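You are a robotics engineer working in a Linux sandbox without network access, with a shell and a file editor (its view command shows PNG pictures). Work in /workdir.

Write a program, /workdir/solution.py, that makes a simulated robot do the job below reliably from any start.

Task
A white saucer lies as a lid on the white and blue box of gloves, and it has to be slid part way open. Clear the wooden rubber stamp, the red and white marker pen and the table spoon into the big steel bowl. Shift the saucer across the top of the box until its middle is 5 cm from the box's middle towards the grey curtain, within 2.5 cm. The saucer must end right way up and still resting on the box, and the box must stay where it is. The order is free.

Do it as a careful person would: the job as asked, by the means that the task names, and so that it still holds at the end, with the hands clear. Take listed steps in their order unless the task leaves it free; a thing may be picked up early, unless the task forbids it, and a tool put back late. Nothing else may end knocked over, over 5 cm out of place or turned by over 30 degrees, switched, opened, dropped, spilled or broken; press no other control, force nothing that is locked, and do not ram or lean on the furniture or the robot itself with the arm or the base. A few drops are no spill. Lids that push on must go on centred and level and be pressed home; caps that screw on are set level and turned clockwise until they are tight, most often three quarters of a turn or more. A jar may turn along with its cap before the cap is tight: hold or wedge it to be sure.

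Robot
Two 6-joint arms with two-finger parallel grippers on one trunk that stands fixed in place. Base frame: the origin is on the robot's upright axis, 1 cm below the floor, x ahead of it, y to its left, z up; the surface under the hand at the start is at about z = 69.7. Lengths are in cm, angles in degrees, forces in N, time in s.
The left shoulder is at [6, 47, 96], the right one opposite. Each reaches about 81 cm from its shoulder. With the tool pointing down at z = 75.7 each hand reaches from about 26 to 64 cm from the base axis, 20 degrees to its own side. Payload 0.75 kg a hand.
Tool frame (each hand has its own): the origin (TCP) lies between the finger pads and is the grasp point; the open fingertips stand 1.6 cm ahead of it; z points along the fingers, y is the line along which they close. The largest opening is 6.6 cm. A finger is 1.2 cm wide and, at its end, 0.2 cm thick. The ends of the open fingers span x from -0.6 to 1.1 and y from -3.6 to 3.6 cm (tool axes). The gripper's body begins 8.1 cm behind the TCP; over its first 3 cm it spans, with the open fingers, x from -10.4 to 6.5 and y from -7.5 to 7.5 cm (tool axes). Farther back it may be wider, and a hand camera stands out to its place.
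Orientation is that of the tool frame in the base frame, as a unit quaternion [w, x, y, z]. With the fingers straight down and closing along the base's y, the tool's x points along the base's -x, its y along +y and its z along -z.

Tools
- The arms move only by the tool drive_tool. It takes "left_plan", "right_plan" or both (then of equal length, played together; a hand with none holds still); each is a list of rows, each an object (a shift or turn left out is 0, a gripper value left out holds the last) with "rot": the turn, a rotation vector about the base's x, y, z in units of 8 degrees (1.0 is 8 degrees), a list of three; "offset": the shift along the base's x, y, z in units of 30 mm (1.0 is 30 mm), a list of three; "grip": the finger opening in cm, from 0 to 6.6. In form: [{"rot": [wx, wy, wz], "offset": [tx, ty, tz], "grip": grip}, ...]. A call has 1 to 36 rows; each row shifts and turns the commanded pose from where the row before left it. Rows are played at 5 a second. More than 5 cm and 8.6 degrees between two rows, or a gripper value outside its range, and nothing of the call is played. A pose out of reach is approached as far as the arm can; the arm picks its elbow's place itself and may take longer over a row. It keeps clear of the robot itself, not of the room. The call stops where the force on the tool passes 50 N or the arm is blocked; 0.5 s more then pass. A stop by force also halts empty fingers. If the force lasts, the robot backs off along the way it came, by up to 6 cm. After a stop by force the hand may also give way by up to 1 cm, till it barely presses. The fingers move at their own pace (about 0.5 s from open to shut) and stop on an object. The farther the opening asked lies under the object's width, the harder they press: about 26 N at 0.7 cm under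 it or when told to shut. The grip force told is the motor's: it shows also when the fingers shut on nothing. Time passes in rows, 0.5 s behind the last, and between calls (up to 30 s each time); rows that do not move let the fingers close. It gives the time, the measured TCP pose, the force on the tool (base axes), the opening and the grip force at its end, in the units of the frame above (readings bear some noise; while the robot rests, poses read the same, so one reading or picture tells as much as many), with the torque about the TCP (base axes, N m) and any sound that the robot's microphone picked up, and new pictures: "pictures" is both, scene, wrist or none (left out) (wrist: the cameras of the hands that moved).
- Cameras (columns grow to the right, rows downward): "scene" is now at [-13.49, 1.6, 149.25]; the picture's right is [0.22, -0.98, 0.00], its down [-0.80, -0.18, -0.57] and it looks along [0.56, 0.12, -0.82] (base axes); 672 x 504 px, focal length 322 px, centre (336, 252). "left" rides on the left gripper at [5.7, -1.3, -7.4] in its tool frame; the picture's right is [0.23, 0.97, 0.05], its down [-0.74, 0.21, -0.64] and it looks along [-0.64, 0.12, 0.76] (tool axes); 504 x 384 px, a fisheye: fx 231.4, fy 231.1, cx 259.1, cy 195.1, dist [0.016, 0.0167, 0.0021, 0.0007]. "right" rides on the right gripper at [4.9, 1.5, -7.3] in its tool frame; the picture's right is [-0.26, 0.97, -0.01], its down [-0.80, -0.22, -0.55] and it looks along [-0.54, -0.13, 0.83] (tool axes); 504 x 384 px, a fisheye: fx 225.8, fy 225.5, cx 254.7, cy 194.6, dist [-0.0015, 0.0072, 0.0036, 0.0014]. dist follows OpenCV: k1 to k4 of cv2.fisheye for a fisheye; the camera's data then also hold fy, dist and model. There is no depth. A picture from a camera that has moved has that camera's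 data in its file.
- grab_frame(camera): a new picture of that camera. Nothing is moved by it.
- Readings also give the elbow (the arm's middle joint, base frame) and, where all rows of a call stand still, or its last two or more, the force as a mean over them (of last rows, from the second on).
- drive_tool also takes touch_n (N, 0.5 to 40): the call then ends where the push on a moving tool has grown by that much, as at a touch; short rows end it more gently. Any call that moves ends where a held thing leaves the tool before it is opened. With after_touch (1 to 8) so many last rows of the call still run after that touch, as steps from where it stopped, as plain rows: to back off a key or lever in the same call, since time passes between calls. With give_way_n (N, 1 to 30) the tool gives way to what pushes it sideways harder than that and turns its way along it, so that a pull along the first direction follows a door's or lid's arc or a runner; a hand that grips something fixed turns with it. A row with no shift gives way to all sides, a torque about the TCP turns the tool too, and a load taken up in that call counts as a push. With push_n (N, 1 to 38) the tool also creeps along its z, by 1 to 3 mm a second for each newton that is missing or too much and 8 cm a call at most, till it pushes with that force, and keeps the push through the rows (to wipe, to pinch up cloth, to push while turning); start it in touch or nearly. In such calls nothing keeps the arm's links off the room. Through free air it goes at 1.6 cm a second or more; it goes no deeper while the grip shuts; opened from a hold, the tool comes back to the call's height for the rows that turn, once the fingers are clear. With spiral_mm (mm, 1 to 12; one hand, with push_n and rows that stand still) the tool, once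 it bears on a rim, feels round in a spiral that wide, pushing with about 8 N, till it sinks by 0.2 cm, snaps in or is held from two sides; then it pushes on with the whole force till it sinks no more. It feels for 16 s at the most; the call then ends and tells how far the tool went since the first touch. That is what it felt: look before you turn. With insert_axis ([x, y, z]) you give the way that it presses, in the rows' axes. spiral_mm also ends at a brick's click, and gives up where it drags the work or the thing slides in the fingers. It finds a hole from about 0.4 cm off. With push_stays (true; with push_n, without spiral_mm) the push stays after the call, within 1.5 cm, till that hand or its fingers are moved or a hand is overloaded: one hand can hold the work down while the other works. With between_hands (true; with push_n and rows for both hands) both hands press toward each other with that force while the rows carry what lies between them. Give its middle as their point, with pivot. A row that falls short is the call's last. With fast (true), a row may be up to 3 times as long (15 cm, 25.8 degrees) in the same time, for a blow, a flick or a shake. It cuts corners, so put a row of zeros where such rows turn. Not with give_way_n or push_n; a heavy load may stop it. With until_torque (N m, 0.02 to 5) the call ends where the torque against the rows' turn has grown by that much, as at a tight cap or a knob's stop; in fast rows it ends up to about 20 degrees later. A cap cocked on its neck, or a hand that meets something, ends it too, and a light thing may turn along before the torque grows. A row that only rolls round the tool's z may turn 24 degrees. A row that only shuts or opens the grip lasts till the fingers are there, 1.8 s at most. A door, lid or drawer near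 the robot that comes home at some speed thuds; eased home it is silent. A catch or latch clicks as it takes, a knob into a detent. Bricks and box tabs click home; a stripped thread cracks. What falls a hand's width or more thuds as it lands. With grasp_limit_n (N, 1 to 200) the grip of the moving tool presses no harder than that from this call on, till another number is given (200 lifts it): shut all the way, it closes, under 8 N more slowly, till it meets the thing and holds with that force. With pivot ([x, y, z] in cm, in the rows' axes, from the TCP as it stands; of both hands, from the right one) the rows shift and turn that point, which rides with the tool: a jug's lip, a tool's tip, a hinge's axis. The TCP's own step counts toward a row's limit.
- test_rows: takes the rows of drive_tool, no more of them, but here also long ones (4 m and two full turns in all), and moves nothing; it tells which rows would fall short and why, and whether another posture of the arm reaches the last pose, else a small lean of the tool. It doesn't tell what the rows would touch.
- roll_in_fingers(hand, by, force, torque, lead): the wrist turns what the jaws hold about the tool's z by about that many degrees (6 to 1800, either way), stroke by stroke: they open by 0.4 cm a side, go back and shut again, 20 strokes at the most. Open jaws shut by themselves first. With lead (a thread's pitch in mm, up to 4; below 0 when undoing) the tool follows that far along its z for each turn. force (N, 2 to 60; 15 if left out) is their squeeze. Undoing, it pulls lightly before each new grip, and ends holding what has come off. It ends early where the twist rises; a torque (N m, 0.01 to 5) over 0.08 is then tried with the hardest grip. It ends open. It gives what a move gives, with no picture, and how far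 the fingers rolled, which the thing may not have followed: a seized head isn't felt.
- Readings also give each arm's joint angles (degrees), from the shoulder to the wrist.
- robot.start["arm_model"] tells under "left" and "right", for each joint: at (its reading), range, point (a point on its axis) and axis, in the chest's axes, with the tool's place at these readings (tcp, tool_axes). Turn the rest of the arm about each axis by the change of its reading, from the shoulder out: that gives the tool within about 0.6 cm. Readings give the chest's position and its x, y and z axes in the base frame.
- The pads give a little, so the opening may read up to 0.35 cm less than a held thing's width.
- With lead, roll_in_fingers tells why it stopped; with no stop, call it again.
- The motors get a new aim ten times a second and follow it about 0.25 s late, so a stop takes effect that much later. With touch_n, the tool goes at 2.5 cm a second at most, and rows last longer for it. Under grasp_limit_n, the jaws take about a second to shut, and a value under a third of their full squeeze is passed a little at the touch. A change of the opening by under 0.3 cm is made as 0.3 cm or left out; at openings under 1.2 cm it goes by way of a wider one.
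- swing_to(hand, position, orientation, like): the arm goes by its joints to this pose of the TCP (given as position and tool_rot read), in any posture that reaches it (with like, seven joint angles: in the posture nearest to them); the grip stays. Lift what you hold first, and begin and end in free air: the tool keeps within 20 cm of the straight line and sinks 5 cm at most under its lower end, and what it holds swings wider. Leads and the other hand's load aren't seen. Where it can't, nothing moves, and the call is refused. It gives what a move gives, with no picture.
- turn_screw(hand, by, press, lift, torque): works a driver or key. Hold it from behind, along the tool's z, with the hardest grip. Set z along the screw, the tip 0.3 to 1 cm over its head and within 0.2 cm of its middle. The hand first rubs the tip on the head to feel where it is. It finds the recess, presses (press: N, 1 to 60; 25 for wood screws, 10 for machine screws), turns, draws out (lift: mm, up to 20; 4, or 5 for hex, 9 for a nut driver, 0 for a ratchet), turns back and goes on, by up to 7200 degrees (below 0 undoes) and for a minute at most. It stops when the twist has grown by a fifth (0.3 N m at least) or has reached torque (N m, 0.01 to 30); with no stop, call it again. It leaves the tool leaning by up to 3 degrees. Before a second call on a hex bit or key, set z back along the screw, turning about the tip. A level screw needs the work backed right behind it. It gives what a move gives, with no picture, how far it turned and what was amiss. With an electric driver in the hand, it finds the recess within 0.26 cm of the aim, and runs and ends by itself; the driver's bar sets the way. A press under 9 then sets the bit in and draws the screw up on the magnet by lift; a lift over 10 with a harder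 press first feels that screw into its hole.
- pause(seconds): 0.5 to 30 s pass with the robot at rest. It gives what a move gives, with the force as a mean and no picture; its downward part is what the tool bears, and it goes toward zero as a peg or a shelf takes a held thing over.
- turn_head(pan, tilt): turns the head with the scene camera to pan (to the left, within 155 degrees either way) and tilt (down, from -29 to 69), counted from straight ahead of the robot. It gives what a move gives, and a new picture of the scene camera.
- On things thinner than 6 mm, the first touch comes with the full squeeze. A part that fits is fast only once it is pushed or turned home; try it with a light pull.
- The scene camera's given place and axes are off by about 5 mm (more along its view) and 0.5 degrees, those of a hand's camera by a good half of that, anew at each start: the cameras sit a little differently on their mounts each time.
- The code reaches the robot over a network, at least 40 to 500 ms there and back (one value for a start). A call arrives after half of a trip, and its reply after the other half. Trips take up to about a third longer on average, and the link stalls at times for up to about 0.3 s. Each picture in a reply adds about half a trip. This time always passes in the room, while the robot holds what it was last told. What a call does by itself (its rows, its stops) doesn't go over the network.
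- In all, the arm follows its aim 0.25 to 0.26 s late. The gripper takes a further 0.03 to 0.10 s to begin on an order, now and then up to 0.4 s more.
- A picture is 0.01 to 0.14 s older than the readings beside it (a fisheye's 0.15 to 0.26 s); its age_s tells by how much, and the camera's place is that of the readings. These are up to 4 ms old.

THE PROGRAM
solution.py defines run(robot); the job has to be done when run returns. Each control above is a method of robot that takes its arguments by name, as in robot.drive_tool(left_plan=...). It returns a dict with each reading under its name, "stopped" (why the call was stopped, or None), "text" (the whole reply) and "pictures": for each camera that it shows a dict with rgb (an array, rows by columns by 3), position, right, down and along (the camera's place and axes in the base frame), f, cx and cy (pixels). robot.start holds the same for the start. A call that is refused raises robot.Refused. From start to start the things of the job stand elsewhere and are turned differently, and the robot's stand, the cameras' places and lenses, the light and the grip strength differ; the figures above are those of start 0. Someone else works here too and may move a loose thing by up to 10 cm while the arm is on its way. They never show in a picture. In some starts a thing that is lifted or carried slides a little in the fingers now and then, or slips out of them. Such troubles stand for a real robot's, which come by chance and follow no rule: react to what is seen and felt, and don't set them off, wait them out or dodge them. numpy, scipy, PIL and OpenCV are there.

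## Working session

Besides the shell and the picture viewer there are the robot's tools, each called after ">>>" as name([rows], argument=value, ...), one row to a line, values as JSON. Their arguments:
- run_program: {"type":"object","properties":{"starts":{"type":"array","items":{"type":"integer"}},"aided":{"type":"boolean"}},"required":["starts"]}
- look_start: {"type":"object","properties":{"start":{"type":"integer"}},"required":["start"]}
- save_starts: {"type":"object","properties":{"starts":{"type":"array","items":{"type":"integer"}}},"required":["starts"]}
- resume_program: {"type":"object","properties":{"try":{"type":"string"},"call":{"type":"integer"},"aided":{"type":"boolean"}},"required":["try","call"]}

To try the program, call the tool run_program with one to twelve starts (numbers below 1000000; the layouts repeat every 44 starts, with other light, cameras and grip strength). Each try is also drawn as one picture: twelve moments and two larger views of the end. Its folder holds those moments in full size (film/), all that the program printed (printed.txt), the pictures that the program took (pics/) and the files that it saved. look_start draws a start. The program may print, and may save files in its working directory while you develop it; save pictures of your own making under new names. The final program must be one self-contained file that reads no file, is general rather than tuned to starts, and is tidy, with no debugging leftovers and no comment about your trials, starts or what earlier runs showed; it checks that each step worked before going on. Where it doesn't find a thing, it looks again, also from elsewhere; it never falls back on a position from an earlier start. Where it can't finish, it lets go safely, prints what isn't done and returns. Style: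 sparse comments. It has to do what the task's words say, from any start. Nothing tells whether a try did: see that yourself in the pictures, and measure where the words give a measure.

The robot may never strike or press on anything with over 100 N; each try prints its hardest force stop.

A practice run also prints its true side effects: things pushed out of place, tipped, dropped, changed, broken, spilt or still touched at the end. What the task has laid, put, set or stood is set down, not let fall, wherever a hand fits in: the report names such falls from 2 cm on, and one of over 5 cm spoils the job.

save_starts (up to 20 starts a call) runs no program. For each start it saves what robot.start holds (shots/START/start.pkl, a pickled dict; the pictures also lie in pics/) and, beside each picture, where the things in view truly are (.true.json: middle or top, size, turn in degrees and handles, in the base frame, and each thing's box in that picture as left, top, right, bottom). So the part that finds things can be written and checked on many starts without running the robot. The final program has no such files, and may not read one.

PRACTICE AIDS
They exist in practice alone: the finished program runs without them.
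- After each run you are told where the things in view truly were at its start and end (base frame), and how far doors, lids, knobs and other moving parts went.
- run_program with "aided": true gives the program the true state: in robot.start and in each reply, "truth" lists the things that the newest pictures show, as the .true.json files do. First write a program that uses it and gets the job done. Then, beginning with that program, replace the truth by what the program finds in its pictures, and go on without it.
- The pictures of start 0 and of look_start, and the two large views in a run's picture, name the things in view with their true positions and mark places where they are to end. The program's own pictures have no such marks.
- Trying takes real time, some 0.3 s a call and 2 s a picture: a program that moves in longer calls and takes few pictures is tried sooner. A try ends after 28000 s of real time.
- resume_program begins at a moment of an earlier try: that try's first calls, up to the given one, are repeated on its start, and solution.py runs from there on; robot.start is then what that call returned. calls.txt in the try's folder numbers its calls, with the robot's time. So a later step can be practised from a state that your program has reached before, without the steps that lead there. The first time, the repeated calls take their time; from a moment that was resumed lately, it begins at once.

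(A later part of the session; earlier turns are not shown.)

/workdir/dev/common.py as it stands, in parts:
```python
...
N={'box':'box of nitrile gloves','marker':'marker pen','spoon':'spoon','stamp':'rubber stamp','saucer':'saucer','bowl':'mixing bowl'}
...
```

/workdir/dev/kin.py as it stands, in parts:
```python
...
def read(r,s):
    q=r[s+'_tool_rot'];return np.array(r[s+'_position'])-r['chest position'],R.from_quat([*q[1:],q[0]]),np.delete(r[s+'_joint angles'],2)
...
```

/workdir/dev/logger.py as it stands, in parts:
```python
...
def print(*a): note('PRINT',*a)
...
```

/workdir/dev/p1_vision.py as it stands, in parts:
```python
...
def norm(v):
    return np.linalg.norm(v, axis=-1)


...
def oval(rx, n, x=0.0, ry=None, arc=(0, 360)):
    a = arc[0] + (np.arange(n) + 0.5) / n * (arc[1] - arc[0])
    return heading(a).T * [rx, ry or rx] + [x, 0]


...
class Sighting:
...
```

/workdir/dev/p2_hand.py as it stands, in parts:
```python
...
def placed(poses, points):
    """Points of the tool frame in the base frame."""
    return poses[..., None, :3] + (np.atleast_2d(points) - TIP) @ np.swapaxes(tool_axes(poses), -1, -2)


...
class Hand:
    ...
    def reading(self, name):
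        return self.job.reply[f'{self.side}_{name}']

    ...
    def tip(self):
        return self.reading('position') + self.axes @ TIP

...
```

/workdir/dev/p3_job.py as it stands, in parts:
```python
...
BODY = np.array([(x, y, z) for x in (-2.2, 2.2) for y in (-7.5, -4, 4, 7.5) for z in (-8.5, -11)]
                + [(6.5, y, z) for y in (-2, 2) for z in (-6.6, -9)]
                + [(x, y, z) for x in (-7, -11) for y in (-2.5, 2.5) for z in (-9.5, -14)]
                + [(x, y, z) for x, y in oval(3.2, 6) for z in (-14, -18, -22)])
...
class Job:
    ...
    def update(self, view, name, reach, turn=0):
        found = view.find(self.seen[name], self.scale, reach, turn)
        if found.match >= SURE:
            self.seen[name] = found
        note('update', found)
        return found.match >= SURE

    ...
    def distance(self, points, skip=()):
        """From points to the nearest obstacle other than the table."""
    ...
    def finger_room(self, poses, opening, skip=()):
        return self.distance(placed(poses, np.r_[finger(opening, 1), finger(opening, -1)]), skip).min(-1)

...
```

```bash
cd /workdir/dev; cat t17.py; cat cue.py | head -20; python3 tl.py 017_start100 202 209 m | cut -c1-200 | grep -v moved;  python3 tl.py 017_start101 148 165 m | cut -c1-200 | grep -v moved; python3 tl.py 017_start101 217 230 m | cut -c1-200 | grep -v -e moved -e 'TRUE stamp' -e 'TRUE marker'
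```

```text
# nearest body point to the true bowl at bowl nudges and otherwise
import sys,glob,re
from cue import *
exec(open('p3_job.py').read())
for p in sorted(glob.glob('/workdir/runs/'+sys.argv[1])):
    L=pickle.load(open(p+'/log.pkl','rb'));j=Job.__new__(Job);j.reply=L[0][2];h=Hand(j,'left');n=0;T={};j.released={};ep=None;out=[]
    for name,k,r in L:
        if name=='note':
            if r[0]=='bowl plan': ep=dict(n=n,c=r[1],best=(9,),b0=np.array(T[N['bowl']]['top']),mv=0,at=0)
            continue
        if name!='start': n+=1
        T.update({t['name']:t for t in r.get('truth',[])})
        if name=='drive_tool': j.reply=r
        if ep and name=='drive_tool':
            b=T[N['box']];j.scale=b['size'][0]/20.5;j.table=b['foot_top_z'][0];j.seen={'bowl':Sighting('bowl',ep['b0'][:2],j.table)}
            P=placed(h.pose,BODY);d=np.maximum(j.distance(P,('inside',)),j.distance(P))
            if d.min()<ep['best'][0]: ep['best']=(d.min(),BODY[d.argmin()].round().astype(int).tolist(),n,h.tip[2]-j.table)
            mv=norm(np.array(T[N['bowl']]['top'])-ep['b0'])
            if mv>0.3 and not ep['at']: ep['at']=(n,round(h.tip[2]-j.table,1),round(d.min(),1),BODY[d.argmin()].round().astype(int).tolist())
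            ep['mv']=max(mv,ep['mv'])
        if ep and name=='grab_frame' and k['camera']=='scene':
            if ep['mv']>0.3: print(p.split('start')[-1],ep['n'],re.sub(' +',' ',ep['c']),'min %.1f %s @%d h%.1f'%ep['best'],'moved %.1f'%ep['mv'],'at %d h%.1f d%.1f %s'%ep['at'])
            else: out.append('%.1f'%ep['best'][0])
            ep=None
    print('   fine',*out,end=';')
# cue.py run thing call... : cue pictures of a thing near its true place
import sys,glob
from common import *
def note(*a): pass
exec(open('p1_vision.py').read());exec(open('p2_hand.py').read())
def frames(path):
    L=pickle.load(open(path+'/log.pkl','rb'))
    j=J();j.reply=L[0][2];j.robot=Replay();H={k:Hand(j,k) for k in('left','right')};n=0;T={}
    for name,k,r in L:
        if name=='note': continue
        if name!='start': n+=1
        T.update({t['name']:t for t in r.get('truth',[])})
        if name=='turn_head' or name=='grab_frame' and k['camera']=='scene': yield n,'scene',View(r['pictures']['scene']),dict(T),None
        elif name=='grab_frame':
            j.robot.r=r;yield n,k['camera'],H[k['camera']].view(),dict(T),H[k['camera']]
        elif name=='drive_tool': j.reply=r
if __name__=='__main__':
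    run,model,*ns=sys.argv[1:];ims=[]
    for n,cam,v,T,h in frames(glob.glob('/workdir/runs/'+run)[0]):
        if str(n) in ns:
202 near <spoon 38.2,1.6 z68.2 y10 s0.89 m0.87> [36.45 -2.03 78.6 ] 10.61
203   mv r 2 [0 0 0] -> [36.89, -2.29, 80.09] F [-11.2, -14.0, 2.1] o 2.21 
204   mv r 1 [-0.8 -0.4 -1.1] -> [36.44, -2.39, 79.47] F [0.7, 0.2, 4.9] o 2.21 
205   mv r 7 [-0.   3.  -7.2] -> [36.27, 0.13, 72.02] F [-8.7, -13.6, 6.9] o 2.21 
206   mv r 1 [-0.3 -0.1  0.4] -> [36.13, 0.03, 71.59] F [11.0, 10.2, -1.0] o 2.21 
207   mv r 1 [ 0.1  0.2 -0.9] -> [36.16, 0.16, 71.63] F [-8.4, -16.0, 7.3] o 2.21 
207 step -0.04 7.30
208   mv r 1 [-0.   0.1 -0.3] -> [36.32, 0.46, 71.64] F [-8.5, -14.9, 10.9] o 2.21 
208 step -0.01 10.90
209   mv r 1 [0.3 0.  2.4] -> [36.04, 0.2, 71.66] F [11.2, 15.2, -9.8] o 2.21 
209 eased 0.03 -9.80
209 down 1.65 [ 0.06 -0.48  1.65] [ 35.6    1.11  68.49  10.     3.02 -17.57]
209 PRINT spoon: the fingers met something on the way down
148   mv l 2 [0 0 0] -> [27.53, -8.87, 71.82] F [-5.8, 10.4, 2.0] o 1.83 
148 grip 1.83 27.40 [-0.28  0.08  0.25]
149   mv l 5 [ 0.  -0.   6.2] -> [27.56, -8.84, 76.41] F [9.8, -18.6, -9.8] o 1.83 
149       TRUE marker [25.5, -11.1, 74.7] yaw 43.0 tilt 162 [73.4, 75.9]
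149 lifted 1.83
149 bowl plan [  -4.16    5.8  -103.05  -20.93  -10.96] [  42.16   12.22   74.02 -103.05   -5.95   22.86]
150   mv l 19 [17.9 23.5 16.4] -> [45.58, 13.84, 93.69] F [15.1, -11.1, -3.0] o 1.83 
150       TRUE marker [45.0, 10.9, 92.2] yaw 75.0 tilt 162 [91.0, 93.5]
151 bowl far <bowl 46.0,6.0 z69.5 y0 s0.64 m0.77>
152   mv l 13 [ -3.8  -1.7 -15.2] -> [41.97, 12.38, 80.58] F [4.1, -2.2, 6.6] o 1.83 
152       TRUE marker [41.4, 9.4, 79.1] yaw 75.0 tilt 162 [77.9, 80.4]
153 bowl near <bowl floor 46.3,6.6 z69.5 y0 s0.50 m0.53>
154   mv l 3 [ 0.1  0.5 -2.5] -> [41.78, 12.57, 78.23] F [3.4, -2.3, 6.9] o 1.83 
154       TRUE stamp [45.7, 6.9, 73.9] yaw -112.0 tilt 7 [69.8, 78.0]
154       TRUE marker [41.1, 9.6, 76.8] yaw 75.0 tilt 162 [75.5, 78.0]
154       TRUE bowl [45.7, 6.6, 75.8] yaw 5.0 tilt 7 [67.8, 83.8]
155   mv l 1 [ 0.2 -0.1 -0.1] -> [41.75, 12.74, 77.69] F [-6.3, 4.8, 6.9] o 1.83 
155       TRUE marker [41.1, 9.8, 76.2] yaw 75.0 tilt 162 [75.0, 77.4]
155 step 0.54 6.90
156   mv l 1 [ 0.3 -0.2 -0.1] -> [41.94, 12.69, 77.56] F [-9.7, 8.4, 6.1] o 1.83 
156       TRUE bowl [45.7, 7.0, 75.9] yaw 5.0 tilt 9 [67.5, 84.3]
156 step 0.13 6.10
157   mv l 1 [ 0.   0.  -0.3] -> [41.99, 12.65, 77.24] F [-9.0, 6.8, 7.9] o 1.83 
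157       TRUE marker [41.3, 9.7, 75.8] yaw 75.0 tilt 162 [74.5, 77.0]
157 step 0.32 7.90
158   mv l 1 [ 0.   0.  -0.3] -> [42.0, 12.64, 76.97] F [-10.0, 6.1, 7.2] o 1.83 
158       TRUE stamp [45.7, 7.3, 74.0] yaw -113.0 tilt 10 [69.8, 78.3]
158 step 0.27 7.20
159   mv l 1 [ 0.   0.  -0.3] -> [42.0, 12.67, 76.7] F [-9.5, 5.3, 6.4] o 1.83 
159       TRUE marker [41.4, 9.7, 75.2] yaw 75.0 tilt 162 [74.0, 76.5]
159 step 0.27 6.40
160   mv l 1 [ 0.   0.  -0.3] -> [42.03, 12.68, 76.46] F [-8.0, 5.8, 6.4] o 1.83 
160 step 0.24 6.40
161   mv l 1 [ 0.   0.  -0.3] -> [42.08, 12.76, 76.14] F [-11.0, 6.6, 7.5] o 1.83 
161       TRUE marker [41.4, 9.8, 74.6] yaw 75.0 tilt 162 [73.4, 75.9]
161 step 0.32 7.50
162   mv l 5 [0 0 0] -> [42.25, 12.69, 76.19] F [-8.8, 5.0, 6.6] o 3.44 
162       TRUE stamp [45.8, 9.7, 73.8] yaw -89.0 tilt 7 [69.6, 77.9]
162       TRUE marker [43.7, 9.5, 71.9] yaw 71.0 tilt 50 [69.8, 74.1]
162       TRUE bowl [44.8, 8.1, 75.8] yaw 7.0 tilt 7 [68.0, 83.7]
163   mv l 8 [-0.9  2.5  7. ] -> [41.35, 15.14, 81.44] F [12.1, -10.0, -8.6] o 3.44 
163       TRUE stamp [45.3, 11.2, 73.5] yaw -88.0 tilt 0 [69.7, 77.2]
163       TRUE marker [43.0, 11.1, 71.7] yaw 71.0 tilt 55 [69.1, 74.3]
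163       TRUE bowl [44.4, 9.3, 75.4] yaw 7.0 tilt 0 [69.3, 81.4]
164   mv l 3 [ 0.2 -0.1  6.1] -> [41.45, 15.2, 87.23] F [-1.4, 0.0, -9.8] o 3.44 
165   mv l 2 [0 0 0] -> [41.49, 15.17, 87.4] F [5.0, -3.3, -7.0] o 6.55 
217   mv l 5 [-0.2  0.5  5.7] -> [27.8, -3.3, 75.69] F [8.8, -21.6, -10.2] o 0.17 
217       TRUE spoon [30.2, -5.4, 74.5] yaw -34.0 tilt 87 [72.4, 76.6]
217 lifted 0.17
217 bowl plan [-1.03 -2.18 13.04 -8.02  0.78] [43.43  7.58 74.6  13.04 -7.99 -1.05]
218   mv l 13 [12.2 12.7 18.6] -> [40.01, 8.66, 94.35] F [-1.0, 1.0, -10.8] o 0.15 
218       TRUE spoon [42.6, 8.3, 91.8] yaw -1.0 tilt 94 [85.6, 98.1]
219 bowl far <bowl 43.8,9.5 z69.5 y0 s0.66 m0.76>
220   mv l 13 [  3.4  -1.4 -15.3] -> [43.13, 7.56, 81.36] F [-14.2, 16.1, 4.9] o 0.15 
220       TRUE spoon [45.3, 7.1, 78.2] yaw -4.0 tilt 96 [70.5, 85.9]
220       TRUE bowl [44.8, 9.1, 75.4] yaw 7.0 tilt 0 [69.3, 81.4]
221 bowl near <bowl floor 44.2,9.4 z69.5 y0 s0.55 m0.65>
222   mv l 3 [-0.1 -0.5 -2.6] -> [43.35, 7.07, 78.75] F [-13.5, 17.4, 4.6] o 0.15 
222       TRUE spoon [45.6, 6.6, 75.8] yaw -3.0 tilt 95 [68.6, 83.0]
222       TRUE bowl [47.3, 8.2, 75.4] yaw 5.0 tilt 0 [69.3, 81.4]
223   mv l 1 [-0.3  0.5 -0.8] -> [43.27, 7.15, 78.32] F [4.4, -4.9, 5.2] o 0.15 
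223 step 0.43 5.20
224   mv l 1 [ 0.   0.1 -0.3] -> [43.22, 7.18, 78.03] F [2.8, -4.0, 5.9] o 0.15 
224       TRUE spoon [45.6, 6.7, 75.3] yaw -3.0 tilt 95 [68.6, 82.0]
224 step 0.29 5.90
225   mv l 1 [ 0.   0.1 -0.3] -> [43.18, 7.2, 77.69] F [2.3, -3.6, 4.8] o 0.15 
225       TRUE bowl [47.8, 8.1, 75.4] yaw 5.0 tilt 0 [69.3, 81.4]
225 step 0.34 4.80
226   mv l 1 [ 0.   0.1 -0.3] -> [43.18, 7.22, 77.36] F [1.7, -4.4, 6.3] o 0.15 
226       TRUE spoon [45.7, 6.8, 74.8] yaw -2.0 tilt 94 [68.7, 80.9]
226 step 0.33 6.30
227   mv l 1 [-0.   0.  -0.3] -> [43.14, 7.22, 77.02] F [1.8, -5.2, 6.1] o 0.17 
227 step 0.34 6.10
228   mv l 1 [-0.   0.  -0.3] -> [43.11, 7.31, 76.67] F [1.7, -4.8, 5.8] o 0.17 
228       TRUE spoon [45.7, 6.9, 74.3] yaw -2.0 tilt 93 [68.7, 79.9]
228       TRUE bowl [48.2, 8.1, 75.4] yaw 6.0 tilt 0 [69.3, 81.4]
228 step 0.35 5.80
229   mv l 5 [0 0 0] -> [43.18, 7.41, 76.42] F [4.7, -6.0, 4.8] o 1.83 
230   mv l 7 [-0.6 -0.9  8.7] -> [42.39, 7.27, 82.32] F [-1.0, 2.2, -8.5] o 1.83 
```

```bash
cd /workdir/dev; cat > t22.py <<'E'
# where the true rim lies in the tool frame around given calls
import sys,glob,re
from cue import *
exec(open('p3_job.py').read())
run,*ns=sys.argv[1:];ns=[int(x) for x in ns]
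L=pickle.load(open('/workdir/runs/'+run+'/log.pkl','rb'));j=Job.__new__(Job);j.reply=L[0][2];H={s:Hand(j,s) for s in('left','right')};n=0;T={};j.released={};last=None
for name,k,r in L:
    if name=='note':
        if r[0]=='plan' and n>ns[0]-25 and n<ns[-1]: print(n,*r)
        continue
    if name!='start': n+=1
    T.update({t['name']:t for t in r.get('truth',[])})
    if name!='drive_tool': continue
    j.reply=r;h=H['left' if 'left_plan' in k else 'right']
    b=T[N['box']];j.scale=b['size'][0]/20.5;j.table=b['foot_top_z'][0];B=T[N['bowl']];top=np.array(B['top'])
    if n in ns:
        j.seen={'bowl':Sighting('bowl',top[:2],j.table)}
        d=j.distance(placed(h.pose,BODY));rim=np.c_[top[:2]+oval(B['size'][0]/2,360),np.full(360,top[2])]
        loc=(rim-h.reading('position'))@h.axes;i=norm(loc[:,None]-BODY).min(1).argmin()
        print(n,h.side[0],'h%.1f'%(h.tip[2]-j.table),'d %.1f'%d.min(),BODY[d.argmin()],'rim',loc[i].round(1),'fing %.1f'%j.finger_room(h.pose,h.opening),'moved %.1f'%norm(top-last),'tilt',B['tilt'],'r %.1f'%norm(h.tip[:2]-top[:2]))
    last=top
E
python3 t22.py 017_start100 206 207 208 219 220 221 222 223 246 247 248 249; python3 t22.py 017_start88 140 141 142 143 144 148 160 161 162 163 164 178 179 180 181 182
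```

```text
191 plan spoon l [-4.1  7.4 -2.5 10.3] 8.84
198 plan spoon r [ -2.7  29.9  -0.1 -17.8] 13.11
135 plan spoon l [ -4.5   9.4 -10.8 -17. ] 14.16Traceback (most recent call last):
  File "/workdir/dev/t22.py", line 20, in <module>
    print(n,h.side[0],'h%.1f'%(h.tip[2]-j.table),'d %.1f'%d.min(),BODY[d.argmin()],'rim',loc[i].round(1),'fing %.1f'%j.finger_room(h.pose,h.opening),'moved %.1f'%norm(top-last),'tilt',B['tilt'],'r %.1f'%norm(h.tip[:2]-top[:2]))
                                                                                                                                                                                        ~^^^^^^^^
KeyError: 'tilt'
Traceback (most recent call last):
  File "/workdir/dev/t22.py", line 20, in <module>
    print(n,h.side[0],'h%.1f'%(h.tip[2]-j.table),'d %.1f'%d.min(),BODY[d.argmin()],'rim',loc[i].round(1),'fing %.1f'%j.finger_room(h.pose,h.opening),'moved %.1f'%norm(top-last),'tilt',B['tilt'],'r %.1f'%norm(h.tip[:2]-top[:2]))
                                                                                                                                                                                        ~^^^^^^^^
KeyError: 'tilt'
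```

```bash
cd /workdir/dev; grep -n "^N *=" common.py; python3 - <<'E'
import pickle
L=pickle.load(open('/workdir/runs/017_start100/log.pkl','rb'))
for t in L[0][2]['truth']:
    if 'bowl' in t['name']: print(t)
E
```

```text
53:N={'box':'box of nitrile gloves','marker':'marker pen','spoon':'spoon','stamp':'rubber stamp','saucer':'saucer','bowl':'mixing bowl'}
{'name': 'mixing bowl', 'top': [33.9, 14.3, 68.1], 'size': [8.3, 8.3], 'yaw': -96.0}
{'name': 'steel mixing bowl', 'centre': [33.9, 14.3, 73.6], 'size': [24.2, 23.8, 11.6], 'yaw': -96.0, 'tilt': 0, 'foot_top_z': [67.8, 79.4]}
```

```bash
cd /workdir/dev; sed -i "s/B=T\[N\['bowl'\]\];top=np.array(B\['top'\])/B=T['steel mixing bowl'];top=np.array(B['centre'])+[0,0,B['size'][2]\/2]/" t22.py
python3 t22.py 017_start100 206 207 208 219 220 221 222 223 246 247 248 249; python3 t22.py 017_start88 140 141 142 143 144 148 160 161 162 163 164 178 179 180 181 182
```

```text
191 plan spoon l [-4.1  7.4 -2.5 10.3] 8.84
198 plan spoon r [ -2.7  29.9  -0.1 -17.8] 13.11
206 r h2.3 d 1.9 [-2.2  4.  -8.5] rim [-2.   4.8 -6.7] fing 0.9 moved 0.1 tilt 0 r 14.0
207 r h2.3 d 1.9 [ 2.2  4.  -8.5] rim [ 1.9  4.7 -6.6] fing 0.9 moved 0.1 tilt 0 r 13.9
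208 r h2.3 d 1.9 [ 2.2  4.  -8.5] rim [ 2.1  4.7 -6.6] fing 0.8 moved 0.2 tilt 0 r 13.8
213 plan spoon r [ -5.   16.7 -19.4 -13.5] 12.75
219 r h8.0 d 3.2 [ 6.5  2.  -9. ] rim [ 2.4  7.9 -1.1] fing 2.4 moved 0.0 tilt 0 r 16.6
220 r h2.4 d 1.5 [ 2.2  7.5 -8.5] rim [ 2.   7.9 -7. ] fing 1.3 moved 0.0 tilt 0 r 15.2
221 r h2.5 d 1.4 [ 2.2  7.5 -8.5] rim [ 2.1  7.8 -7.1] fing 1.2 moved 0.0 tilt 0 r 15.0
222 r h2.3 d 1.3 [ 2.2  7.5 -8.5] rim [ 1.9  7.8 -7.2] fing 1.3 moved 0.2 tilt 0 r 15.1
223 r h2.1 d 1.2 [ 2.2  7.5 -8.5] rim [ 1.9  7.9 -7.4] fing 1.3 moved 0.2 tilt 0 r 15.1
234 plan spoon l [ -5.  -36.1 -17.5  -8.2] 19.42
246 l h2.3 d 1.6 [ 2.2  7.5 -8.5] rim [ 1.3  8.8 -7.4] fing 2.2 moved 0.0 tilt 0 r 17.2
247 l h1.9 d 1.4 [ 2.2  7.5 -8.5] rim [-1.5  6.8 -7.3] fing 2.2 moved 0.0 tilt 0 r 17.1
248 l h1.6 d 1.2 [-2.2  7.5 -8.5] rim [-1.6  6.8 -7.6] fing 2.3 moved 0.1 tilt 1 r 17.1
249 l h1.2 d 0.8 [-2.2  7.5 -8.5] rim [-1.9  7.1 -8.1] fing 2.6 moved 0.5 tilt 4 r 17.4Traceback (most recent call last):
  File "/workdir/dev/t22.py", line 15, in <module>
    b=T[N['box']];j.scale=b['size'][0]/20.5;j.table=b['foot_top_z'][0];B=T['steel mixing bowl'];top=np.array(B['centre'])+[0,0,B['size'][2]/2]
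                                                                         ~^^^^^^^^^^^^^^^^^^^^^
KeyError: 'steel mixing bowl'
```

```bash
cd /workdir/dev; sed -i "s/B=T\['steel mixing bowl'\];top=np.array(B\['centre'\])+\[0,0,B\['size'\]\[2\]\/2\]/B=dict(size=[24.7*j.scale],tilt='');top=np.array(T[N['bowl']]['top'])+[0,0,11.5*j.scale]/" t22.py
python3 t22.py 017_start88 140 141 142 143 144 148 160 161 162 163 164 178 179 180 181 182; python3 tl.py 017_start88 131 136 | cut -c1-150
```

```text
135 plan spoon l [ -4.5   9.4 -10.8 -17. ] 14.16
140 l h10.4 d 4.4 [ 6.5 -2.  -6.6] rim [-2.4  4.3  1.4] fing 2.5 moved 0.0 tilt  r 17.1
141 l h9.8 d 3.8 [ 6.5 -2.  -6.6] rim [-2.5  4.4  0.8] fing 2.4 moved 0.0 tilt  r 17.1
142 l h2.5 d 1.4 [ 6.5 -2.  -9. ] rim [ 1.6  7.9 -6.3] fing 1.2 moved 0.4 tilt  r 15.2
143 l h2.1 d 1.4 [ 6.5 -2.  -9. ] rim [ 1.3  8.  -6.4] fing 1.3 moved 0.3 tilt  r 15.1
144 l h2.1 d 1.5 [ 6.5 -2.  -9. ] rim [ 1.5  8.1 -6.6] fing 1.3 moved 0.0 tilt  r 15.1
148 l h1.8 d 1.6 [ 2.2  7.5 -8.5] rim [ 1.6  8.1 -7. ] fing 1.4 moved 0.0 tilt  r 15.2
154 plan spoon l [ -2.7  24.5 -11.1 -17.1] 13.12
160 l h9.5 d 3.4 [ 6.5 -2.  -6.6] rim [2.1 6.9 0.8] fing 2.5 moved 0.0 tilt  r 17.1
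161 l h2.8 d 2.3 [ 2.2  7.5 -8.5] rim [ 2.1  7.4 -6.2] fing 1.2 moved 0.4 tilt  r 15.1
162 l h2.2 d 1.8 [ 2.2  7.5 -8.5] rim [ 2.   7.7 -6.7] fing 1.3 moved 0.4 tilt  r 15.1
163 l h1.9 d 1.5 [ 2.2  7.5 -8.5] rim [ 1.9  7.7 -7. ] fing 1.5 moved 0.1 tilt  r 15.2
164 l h1.8 d 1.4 [ 2.2  7.5 -8.5] rim [ 2.   7.7 -7.1] fing 1.5 moved 0.0 tilt  r 15.2
170 plan spoon l [ -2.   32.5 -11.1 -17.1] 13.06
178 l h2.1 d 1.6 [ 2.2  7.5 -8.5] rim [ 2.3  7.5 -7. ] fing 1.5 moved 0.0 tilt  r 15.2
179 l h1.9 d 1.4 [ 2.2  7.5 -8.5] rim [ 2.3  7.5 -7.1] fing 1.5 moved 0.0 tilt  r 15.2
180 l h1.9 d 1.4 [ 2.2  7.5 -8.5] rim [ 2.2  7.5 -7.2] fing 1.6 moved 0.0 tilt  r 15.3
181 l h1.5 d 1.2 [ 2.2  7.5 -8.5] rim [ 1.8  8.1 -7.6] fing 2.1 moved 0.6 tilt  r 15.8
182 l h1.5 d 1.1 [ 2.2  7.5 -8.5] rim [ 1.8  8.1 -7.6] fing 2.2 moved 0.0 tilt  r 15.9
131       TRUE spoon [32.9, 5.3, 70.5] yaw -26.0 tilt 14 [69.2, 71.9]
131 STOP stopped in row 12 (left hand): the held thing left the tool; the commanded pose is now the measured one
131 PRINT spoon: it slipped out of the fingers
135 plan spoon l [ -4.5   9.4 -10.8 -17. ] 14.16
135 approach [-0.61 -0.23  1.67]
```

```bash
cd /workdir; cp solution.py dev/solution_017.py; cat > solution.py <<'E'
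def run(robot):
    def show(tag, r):
        t = [x for x in r.get('truth', []) if x['name'] == 'spoon']
        print(tag, r['left_opening'], r['left_finger_force'], t and (t[0]['centre'], t[0]['tilt'], t[0]['foot_top_z']), r['stopped'])
    show('start', robot.start)
    for lim in (18, 12, 6, 200):
        show(lim, robot.drive_tool(left_plan=[{'grip': 0}] + [{}] * 3, grasp_limit_n=lim))
    show('up', robot.drive_tool(left_plan=[{'offset': [0, 0, 0.4]}] * 3, grasp_limit_n=12))
    show('down', robot.drive_tool(left_plan=[{'offset': [0, 0, -0.4]}] * 3))
    show('open', robot.drive_tool(left_plan=[{'grip': 2.2}] + [{}] * 2))
    show('up', robot.drive_tool(left_plan=[{'offset': [0, 0, 0.8]}] * 3))
    for lim in (200, 18, 12, 6):
        show(lim, robot.drive_tool(left_plan=[{'grip': 0}] + [{}] * 3, grasp_limit_n=lim))
E
```

```text
(no output)
```

>>> resume_program(try="017_start105", call=302, aided=true)

```text
start 105: the program ran to its end; ended at 619 s after 12 calls; force stops 0; side effects: none; picture: runs/018_start105/film.png
truly, at the start (base frame, cm): rubber stamp middle [32.2, -11.9, 80.1], turned 0.0 degrees; mixing bowl top [50.0, 10.0, 69.7], turned -102.0 degrees; marker pen middle [40.5, -11.1, 76.6], turned 90.0 degrees; spoon middle [23.4, -9.8, 76.4], turned -86.0 degrees; saucer middle [32.2, -11.0, 76.6], turned 0.0 degrees; box of nitrile gloves middle [32.2, -11.0, 72.5], turned 0.0 degrees; mixed cracker bag middle [51.3, -36.4, 88.6], turned 153.0 degrees; mixed cracker bag middle [51.3, -33.2, 87.7], turned -93.0 degrees; mixed cracker bag middle [58.3, -30.5, 90.7], turned 6.0 degrees; mixed cracker bag middle [45.6, -34.0, 85.4], turned -77.0 degrees; mixed cracker bag middle [47.4, -27.4, 87.6], turned -110.0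 degrees; mixed cracker bag middle [56.1, -35.3, 87.5], turned 2.0 degrees; mixed cracker bag middle [51.7, -27.6, 88.2], turned -171.0 degrees; mixed cracker bag middle [52.1, -32.7, 85.8], turned 152.0 degrees; mixed cracker bag middle [56.3, -41.1, 86.9], turned 60.0 degrees; mixed cracker bag middle [50.0, -39.9, 84.2], turned -41.0 degrees
truly, at the end (base frame, cm): rubber stamp middle [53.9, 10.8, 73.5], turned 48.0 degrees; mixing bowl top [51.5, 10.7, 69.7], turned -104.0 degrees; marker pen middle [50.4, 10.5, 71.6], turned -135.0 degrees; spoon middle [32.0, 9.6, 70.1], turned -18.0 degrees; saucer middle [32.2, -10.9, 76.6], turned 0.0 degrees; box of nitrile gloves middle [32.3, -11.1, 72.5], turned 0.0 degrees; steel mixing bowl middle [51.5, 10.7, 75.4], turned -104.0 degrees; sealer timer dial middle [47.1, 36.7, 71.5], turned to -85.7 degrees (shut -120.0, open 120.0); mixed cracker bag middle [45.6, -34.0, 85.4], turned -77.0 degrees; mixed cracker bag middle [51.3, -36.4, 88.6], turned 153.0 degrees; mixed cracker bag middle [51.3, -33.2, 87.7], turned -93.0 degrees; mixed cracker bag middle [47.4, -27.4, 87.6], turned -110.0 degrees; mixed cracker bag middle [50.0, -39.9, 84.2], turned -41.0 degrees; mixed cracker bag middle [52.1, -32.7, 85.8], turned 152.0 degrees; mixed cracker bag middle [48.4, -30.5, 82.9], turned -79.0 degrees; mixed cracker bag middle [51.7, -27.6, 88.2], turned -171.0 degrees
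truly, parts that move: sealer arm turns from -22 (shut) to 0 (open) degrees: -22 at the start, -22 to -22 on the way, -22 at the end; sealer timer dial turns from -120 (shut) to 120 (open) degrees: -85.7 at the start, -85.7 to -85.7 on the way, -85.7 at the end
start 0.0 30.2 ([31.9, 9.9, 71.0], 85, [68.0, 73.9]) None
18 0.0 30.6 ([31.9, 9.9, 71.0], 85, [68.0, 73.9]) None
12 0.0 30.4 ([31.9, 9.9, 71.0], 85, [68.0, 73.9]) None
6 0.0 30.5 ([31.9, 9.9, 71.0], 85, [68.0, 73.9]) None
200 0.0 30.5 ([31.9, 9.9, 71.0], 85, [68.0, 73.9]) None
up 0.0 30.1 ([31.9, 9.7, 74.1], 90, [68.9, 79.4]) None
down 0.0 28.4 ([32.1, 9.5, 72.3], 92, [68.7, 75.9]) None
open 2.2 0.0 ([31.9, 9.4, 70.1], 0, [69.3, 71.0]) None
up 2.2 0.1 ([32.0, 9.6, 70.1], 14, [68.8, 71.5]) None
200 0.0 26.6 ([32.0, 9.6, 70.1], 14, [68.8, 71.5]) None
18 0.0 25.6 ([32.0, 9.6, 70.1], 14, [68.8, 71.5]) None
12 0.0 25.8 ([32.0, 9.6, 70.1], 14, [68.8, 71.5]) None
6 0.0 26.0 ([32.0, 9.6, 70.1], 14, [68.8, 71.5]) None
```

```bash
cd /workdir/dev; cp p3_job.py p3_job_017.py; cp p2_hand.py p2_hand_017.py; cat ed.py; cat t18.py; cat build.sh final.sh
```

```text
class F:
    def __init__(s,p): s.p='/workdir/dev/'+p; s.t=open(s.p).read()
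    def __enter__(s): return s
    def __exit__(s,e,*a):
        if e is None: open(s.p,'w').write(s.t)
    def sub(s,a,b):
        assert s.t.count(a)==1,(s.t.count(a),a); s.t=s.t.replace(a,b)
    def between(s,a,b,new):
        i=s.t.index(a);j=s.t.index(b,i) if b else len(s.t);s.t=s.t[:i]+new+s.t[j:]
# planning-only check of grasps and relay spots
import sys,glob,re,json,time
from cue import *
exec(open('p3_job.py').read())
np.set_printoptions(precision=0,suppress=True,linewidth=200)
def world(s):
    st=pickle.load(open(f'/workdir/shots/{s}/start.pkl','rb'));T={}
    for f in glob.glob(f'/workdir/shots/{s}/pics/*.true.json'):
        q=json.load(open(f));T.update({t['name']:t for t in (q if isinstance(q,list) else q.get('things',q))})
    class R: start=st
    j=Job(R);b=T[N['box']];j.scale=b['size'][0]/20.5;j.table=b['foot_top_z'][0]
    for p in sorted(glob.glob('/workdir/runs/0*/notes.txt')):
        if int(p.split('start')[-1].split('/')[0])%44==s:
            m=re.findall(r'<tub ([-\d.]+),([-\d.]+)',open(p).read())
            if m: tub=np.array(m[-1],float);path=p
    for name,k,r in pickle.load(open(path.replace('notes.txt','log.pkl'),'rb'))[:12]:
        if name!='note': T.update({t['name']:t for t in r.get('truth',[])})
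    j.seen={'tub':Sighting('tub',tub,j.table),'bowl':Sighting('bowl',np.array(T[N['bowl']]['top'][:2]),j.table)}
    for n,z in(('box',j.table),('saucer',j.box_top),('stamp',j.box_top+.6),('marker',j.box_top),('spoon',j.box_top)):
        j.seen[n]=Sighting(n,np.array(T[N[n]]['centre'][:2]),z,T[N[n]]['yaw'])
    return j
class Stop(Exception):pass
def hold(j,name):
    j.reluctance={j.left:0,j.right:0};hand,c=j.plan_grasp(name);t=j.seen.pop(name);g=j.grasp_pose(t,c);A=tool_axes(g)
    j.reply=dict(j.reply);j.reply[hand.side+'_position']=g[:3]-A@TIP;j.reply[hand.side+'_tool_rot']=np.roll(Rotation.from_matrix(A).as_quat(),1);j.reply[hand.side+'_opening']=HANDLING[t.model].width
    body=HANDLING[t.model].balls*j.scale;hand.load=np.c_[(t.points(body)-hand.tip)@hand.axes+TIP,body[:,3]];hand.load_up=hand.axes[2]
    return hand,t,g
def one(s):
    j=world(s);got={};globals()['note']=lambda *a:got.__setitem__(a[0],a[1:]);o=f"{s} box {j.seen['box'].xy}"
    def tr(*a): raise Stop
    j.travel=tr
    for name in FORMS:
        hand,t,g=hold(j,name);o+=f" |{name[:2]} {hand.side[0]} {got['plan'][3]:.0f}"
        if hand is j.right:
            try: j.put_on_table(hand)
            except Stop: pass
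            goal,c,room=got['relay'];o+=f" {goal[[0,1,3]]} dl{norm(np.degrees(tool_axes(goal)[2]-hand.load_up)):.0f} c{c:.0f} r{room:.1f}"
            dy=goal[3]-g[3];j.seen[name]=Sighting(t.model,goal[:2]+turned(t.xy-g[:2],dy),j.table,t.yaw+dy)
            hand,t,g=hold(j,name);o+=f" {hand.side[0]} {got['plan'][3]:.0f}"
    return re.sub(r'\.(?=[ \]])','',re.sub(' +',' ',o))
if __name__=='__main__':
    from multiprocessing import Pool
    print('\n'.join(Pool(2).map(one,range(20))))
cd /workdir/dev; cat p1_vision.py p2_hand.py p3_job.py logger.py > ../solution.py; python3 -m py_compile ../solution.py
cd /workdir/dev; cat p1_vision.py p2_hand.py p3_job.py | grep -v '^ *note(' > ../solution.py; python3 -m py_compile ../solution.py; grep -c note ../solution.py
```

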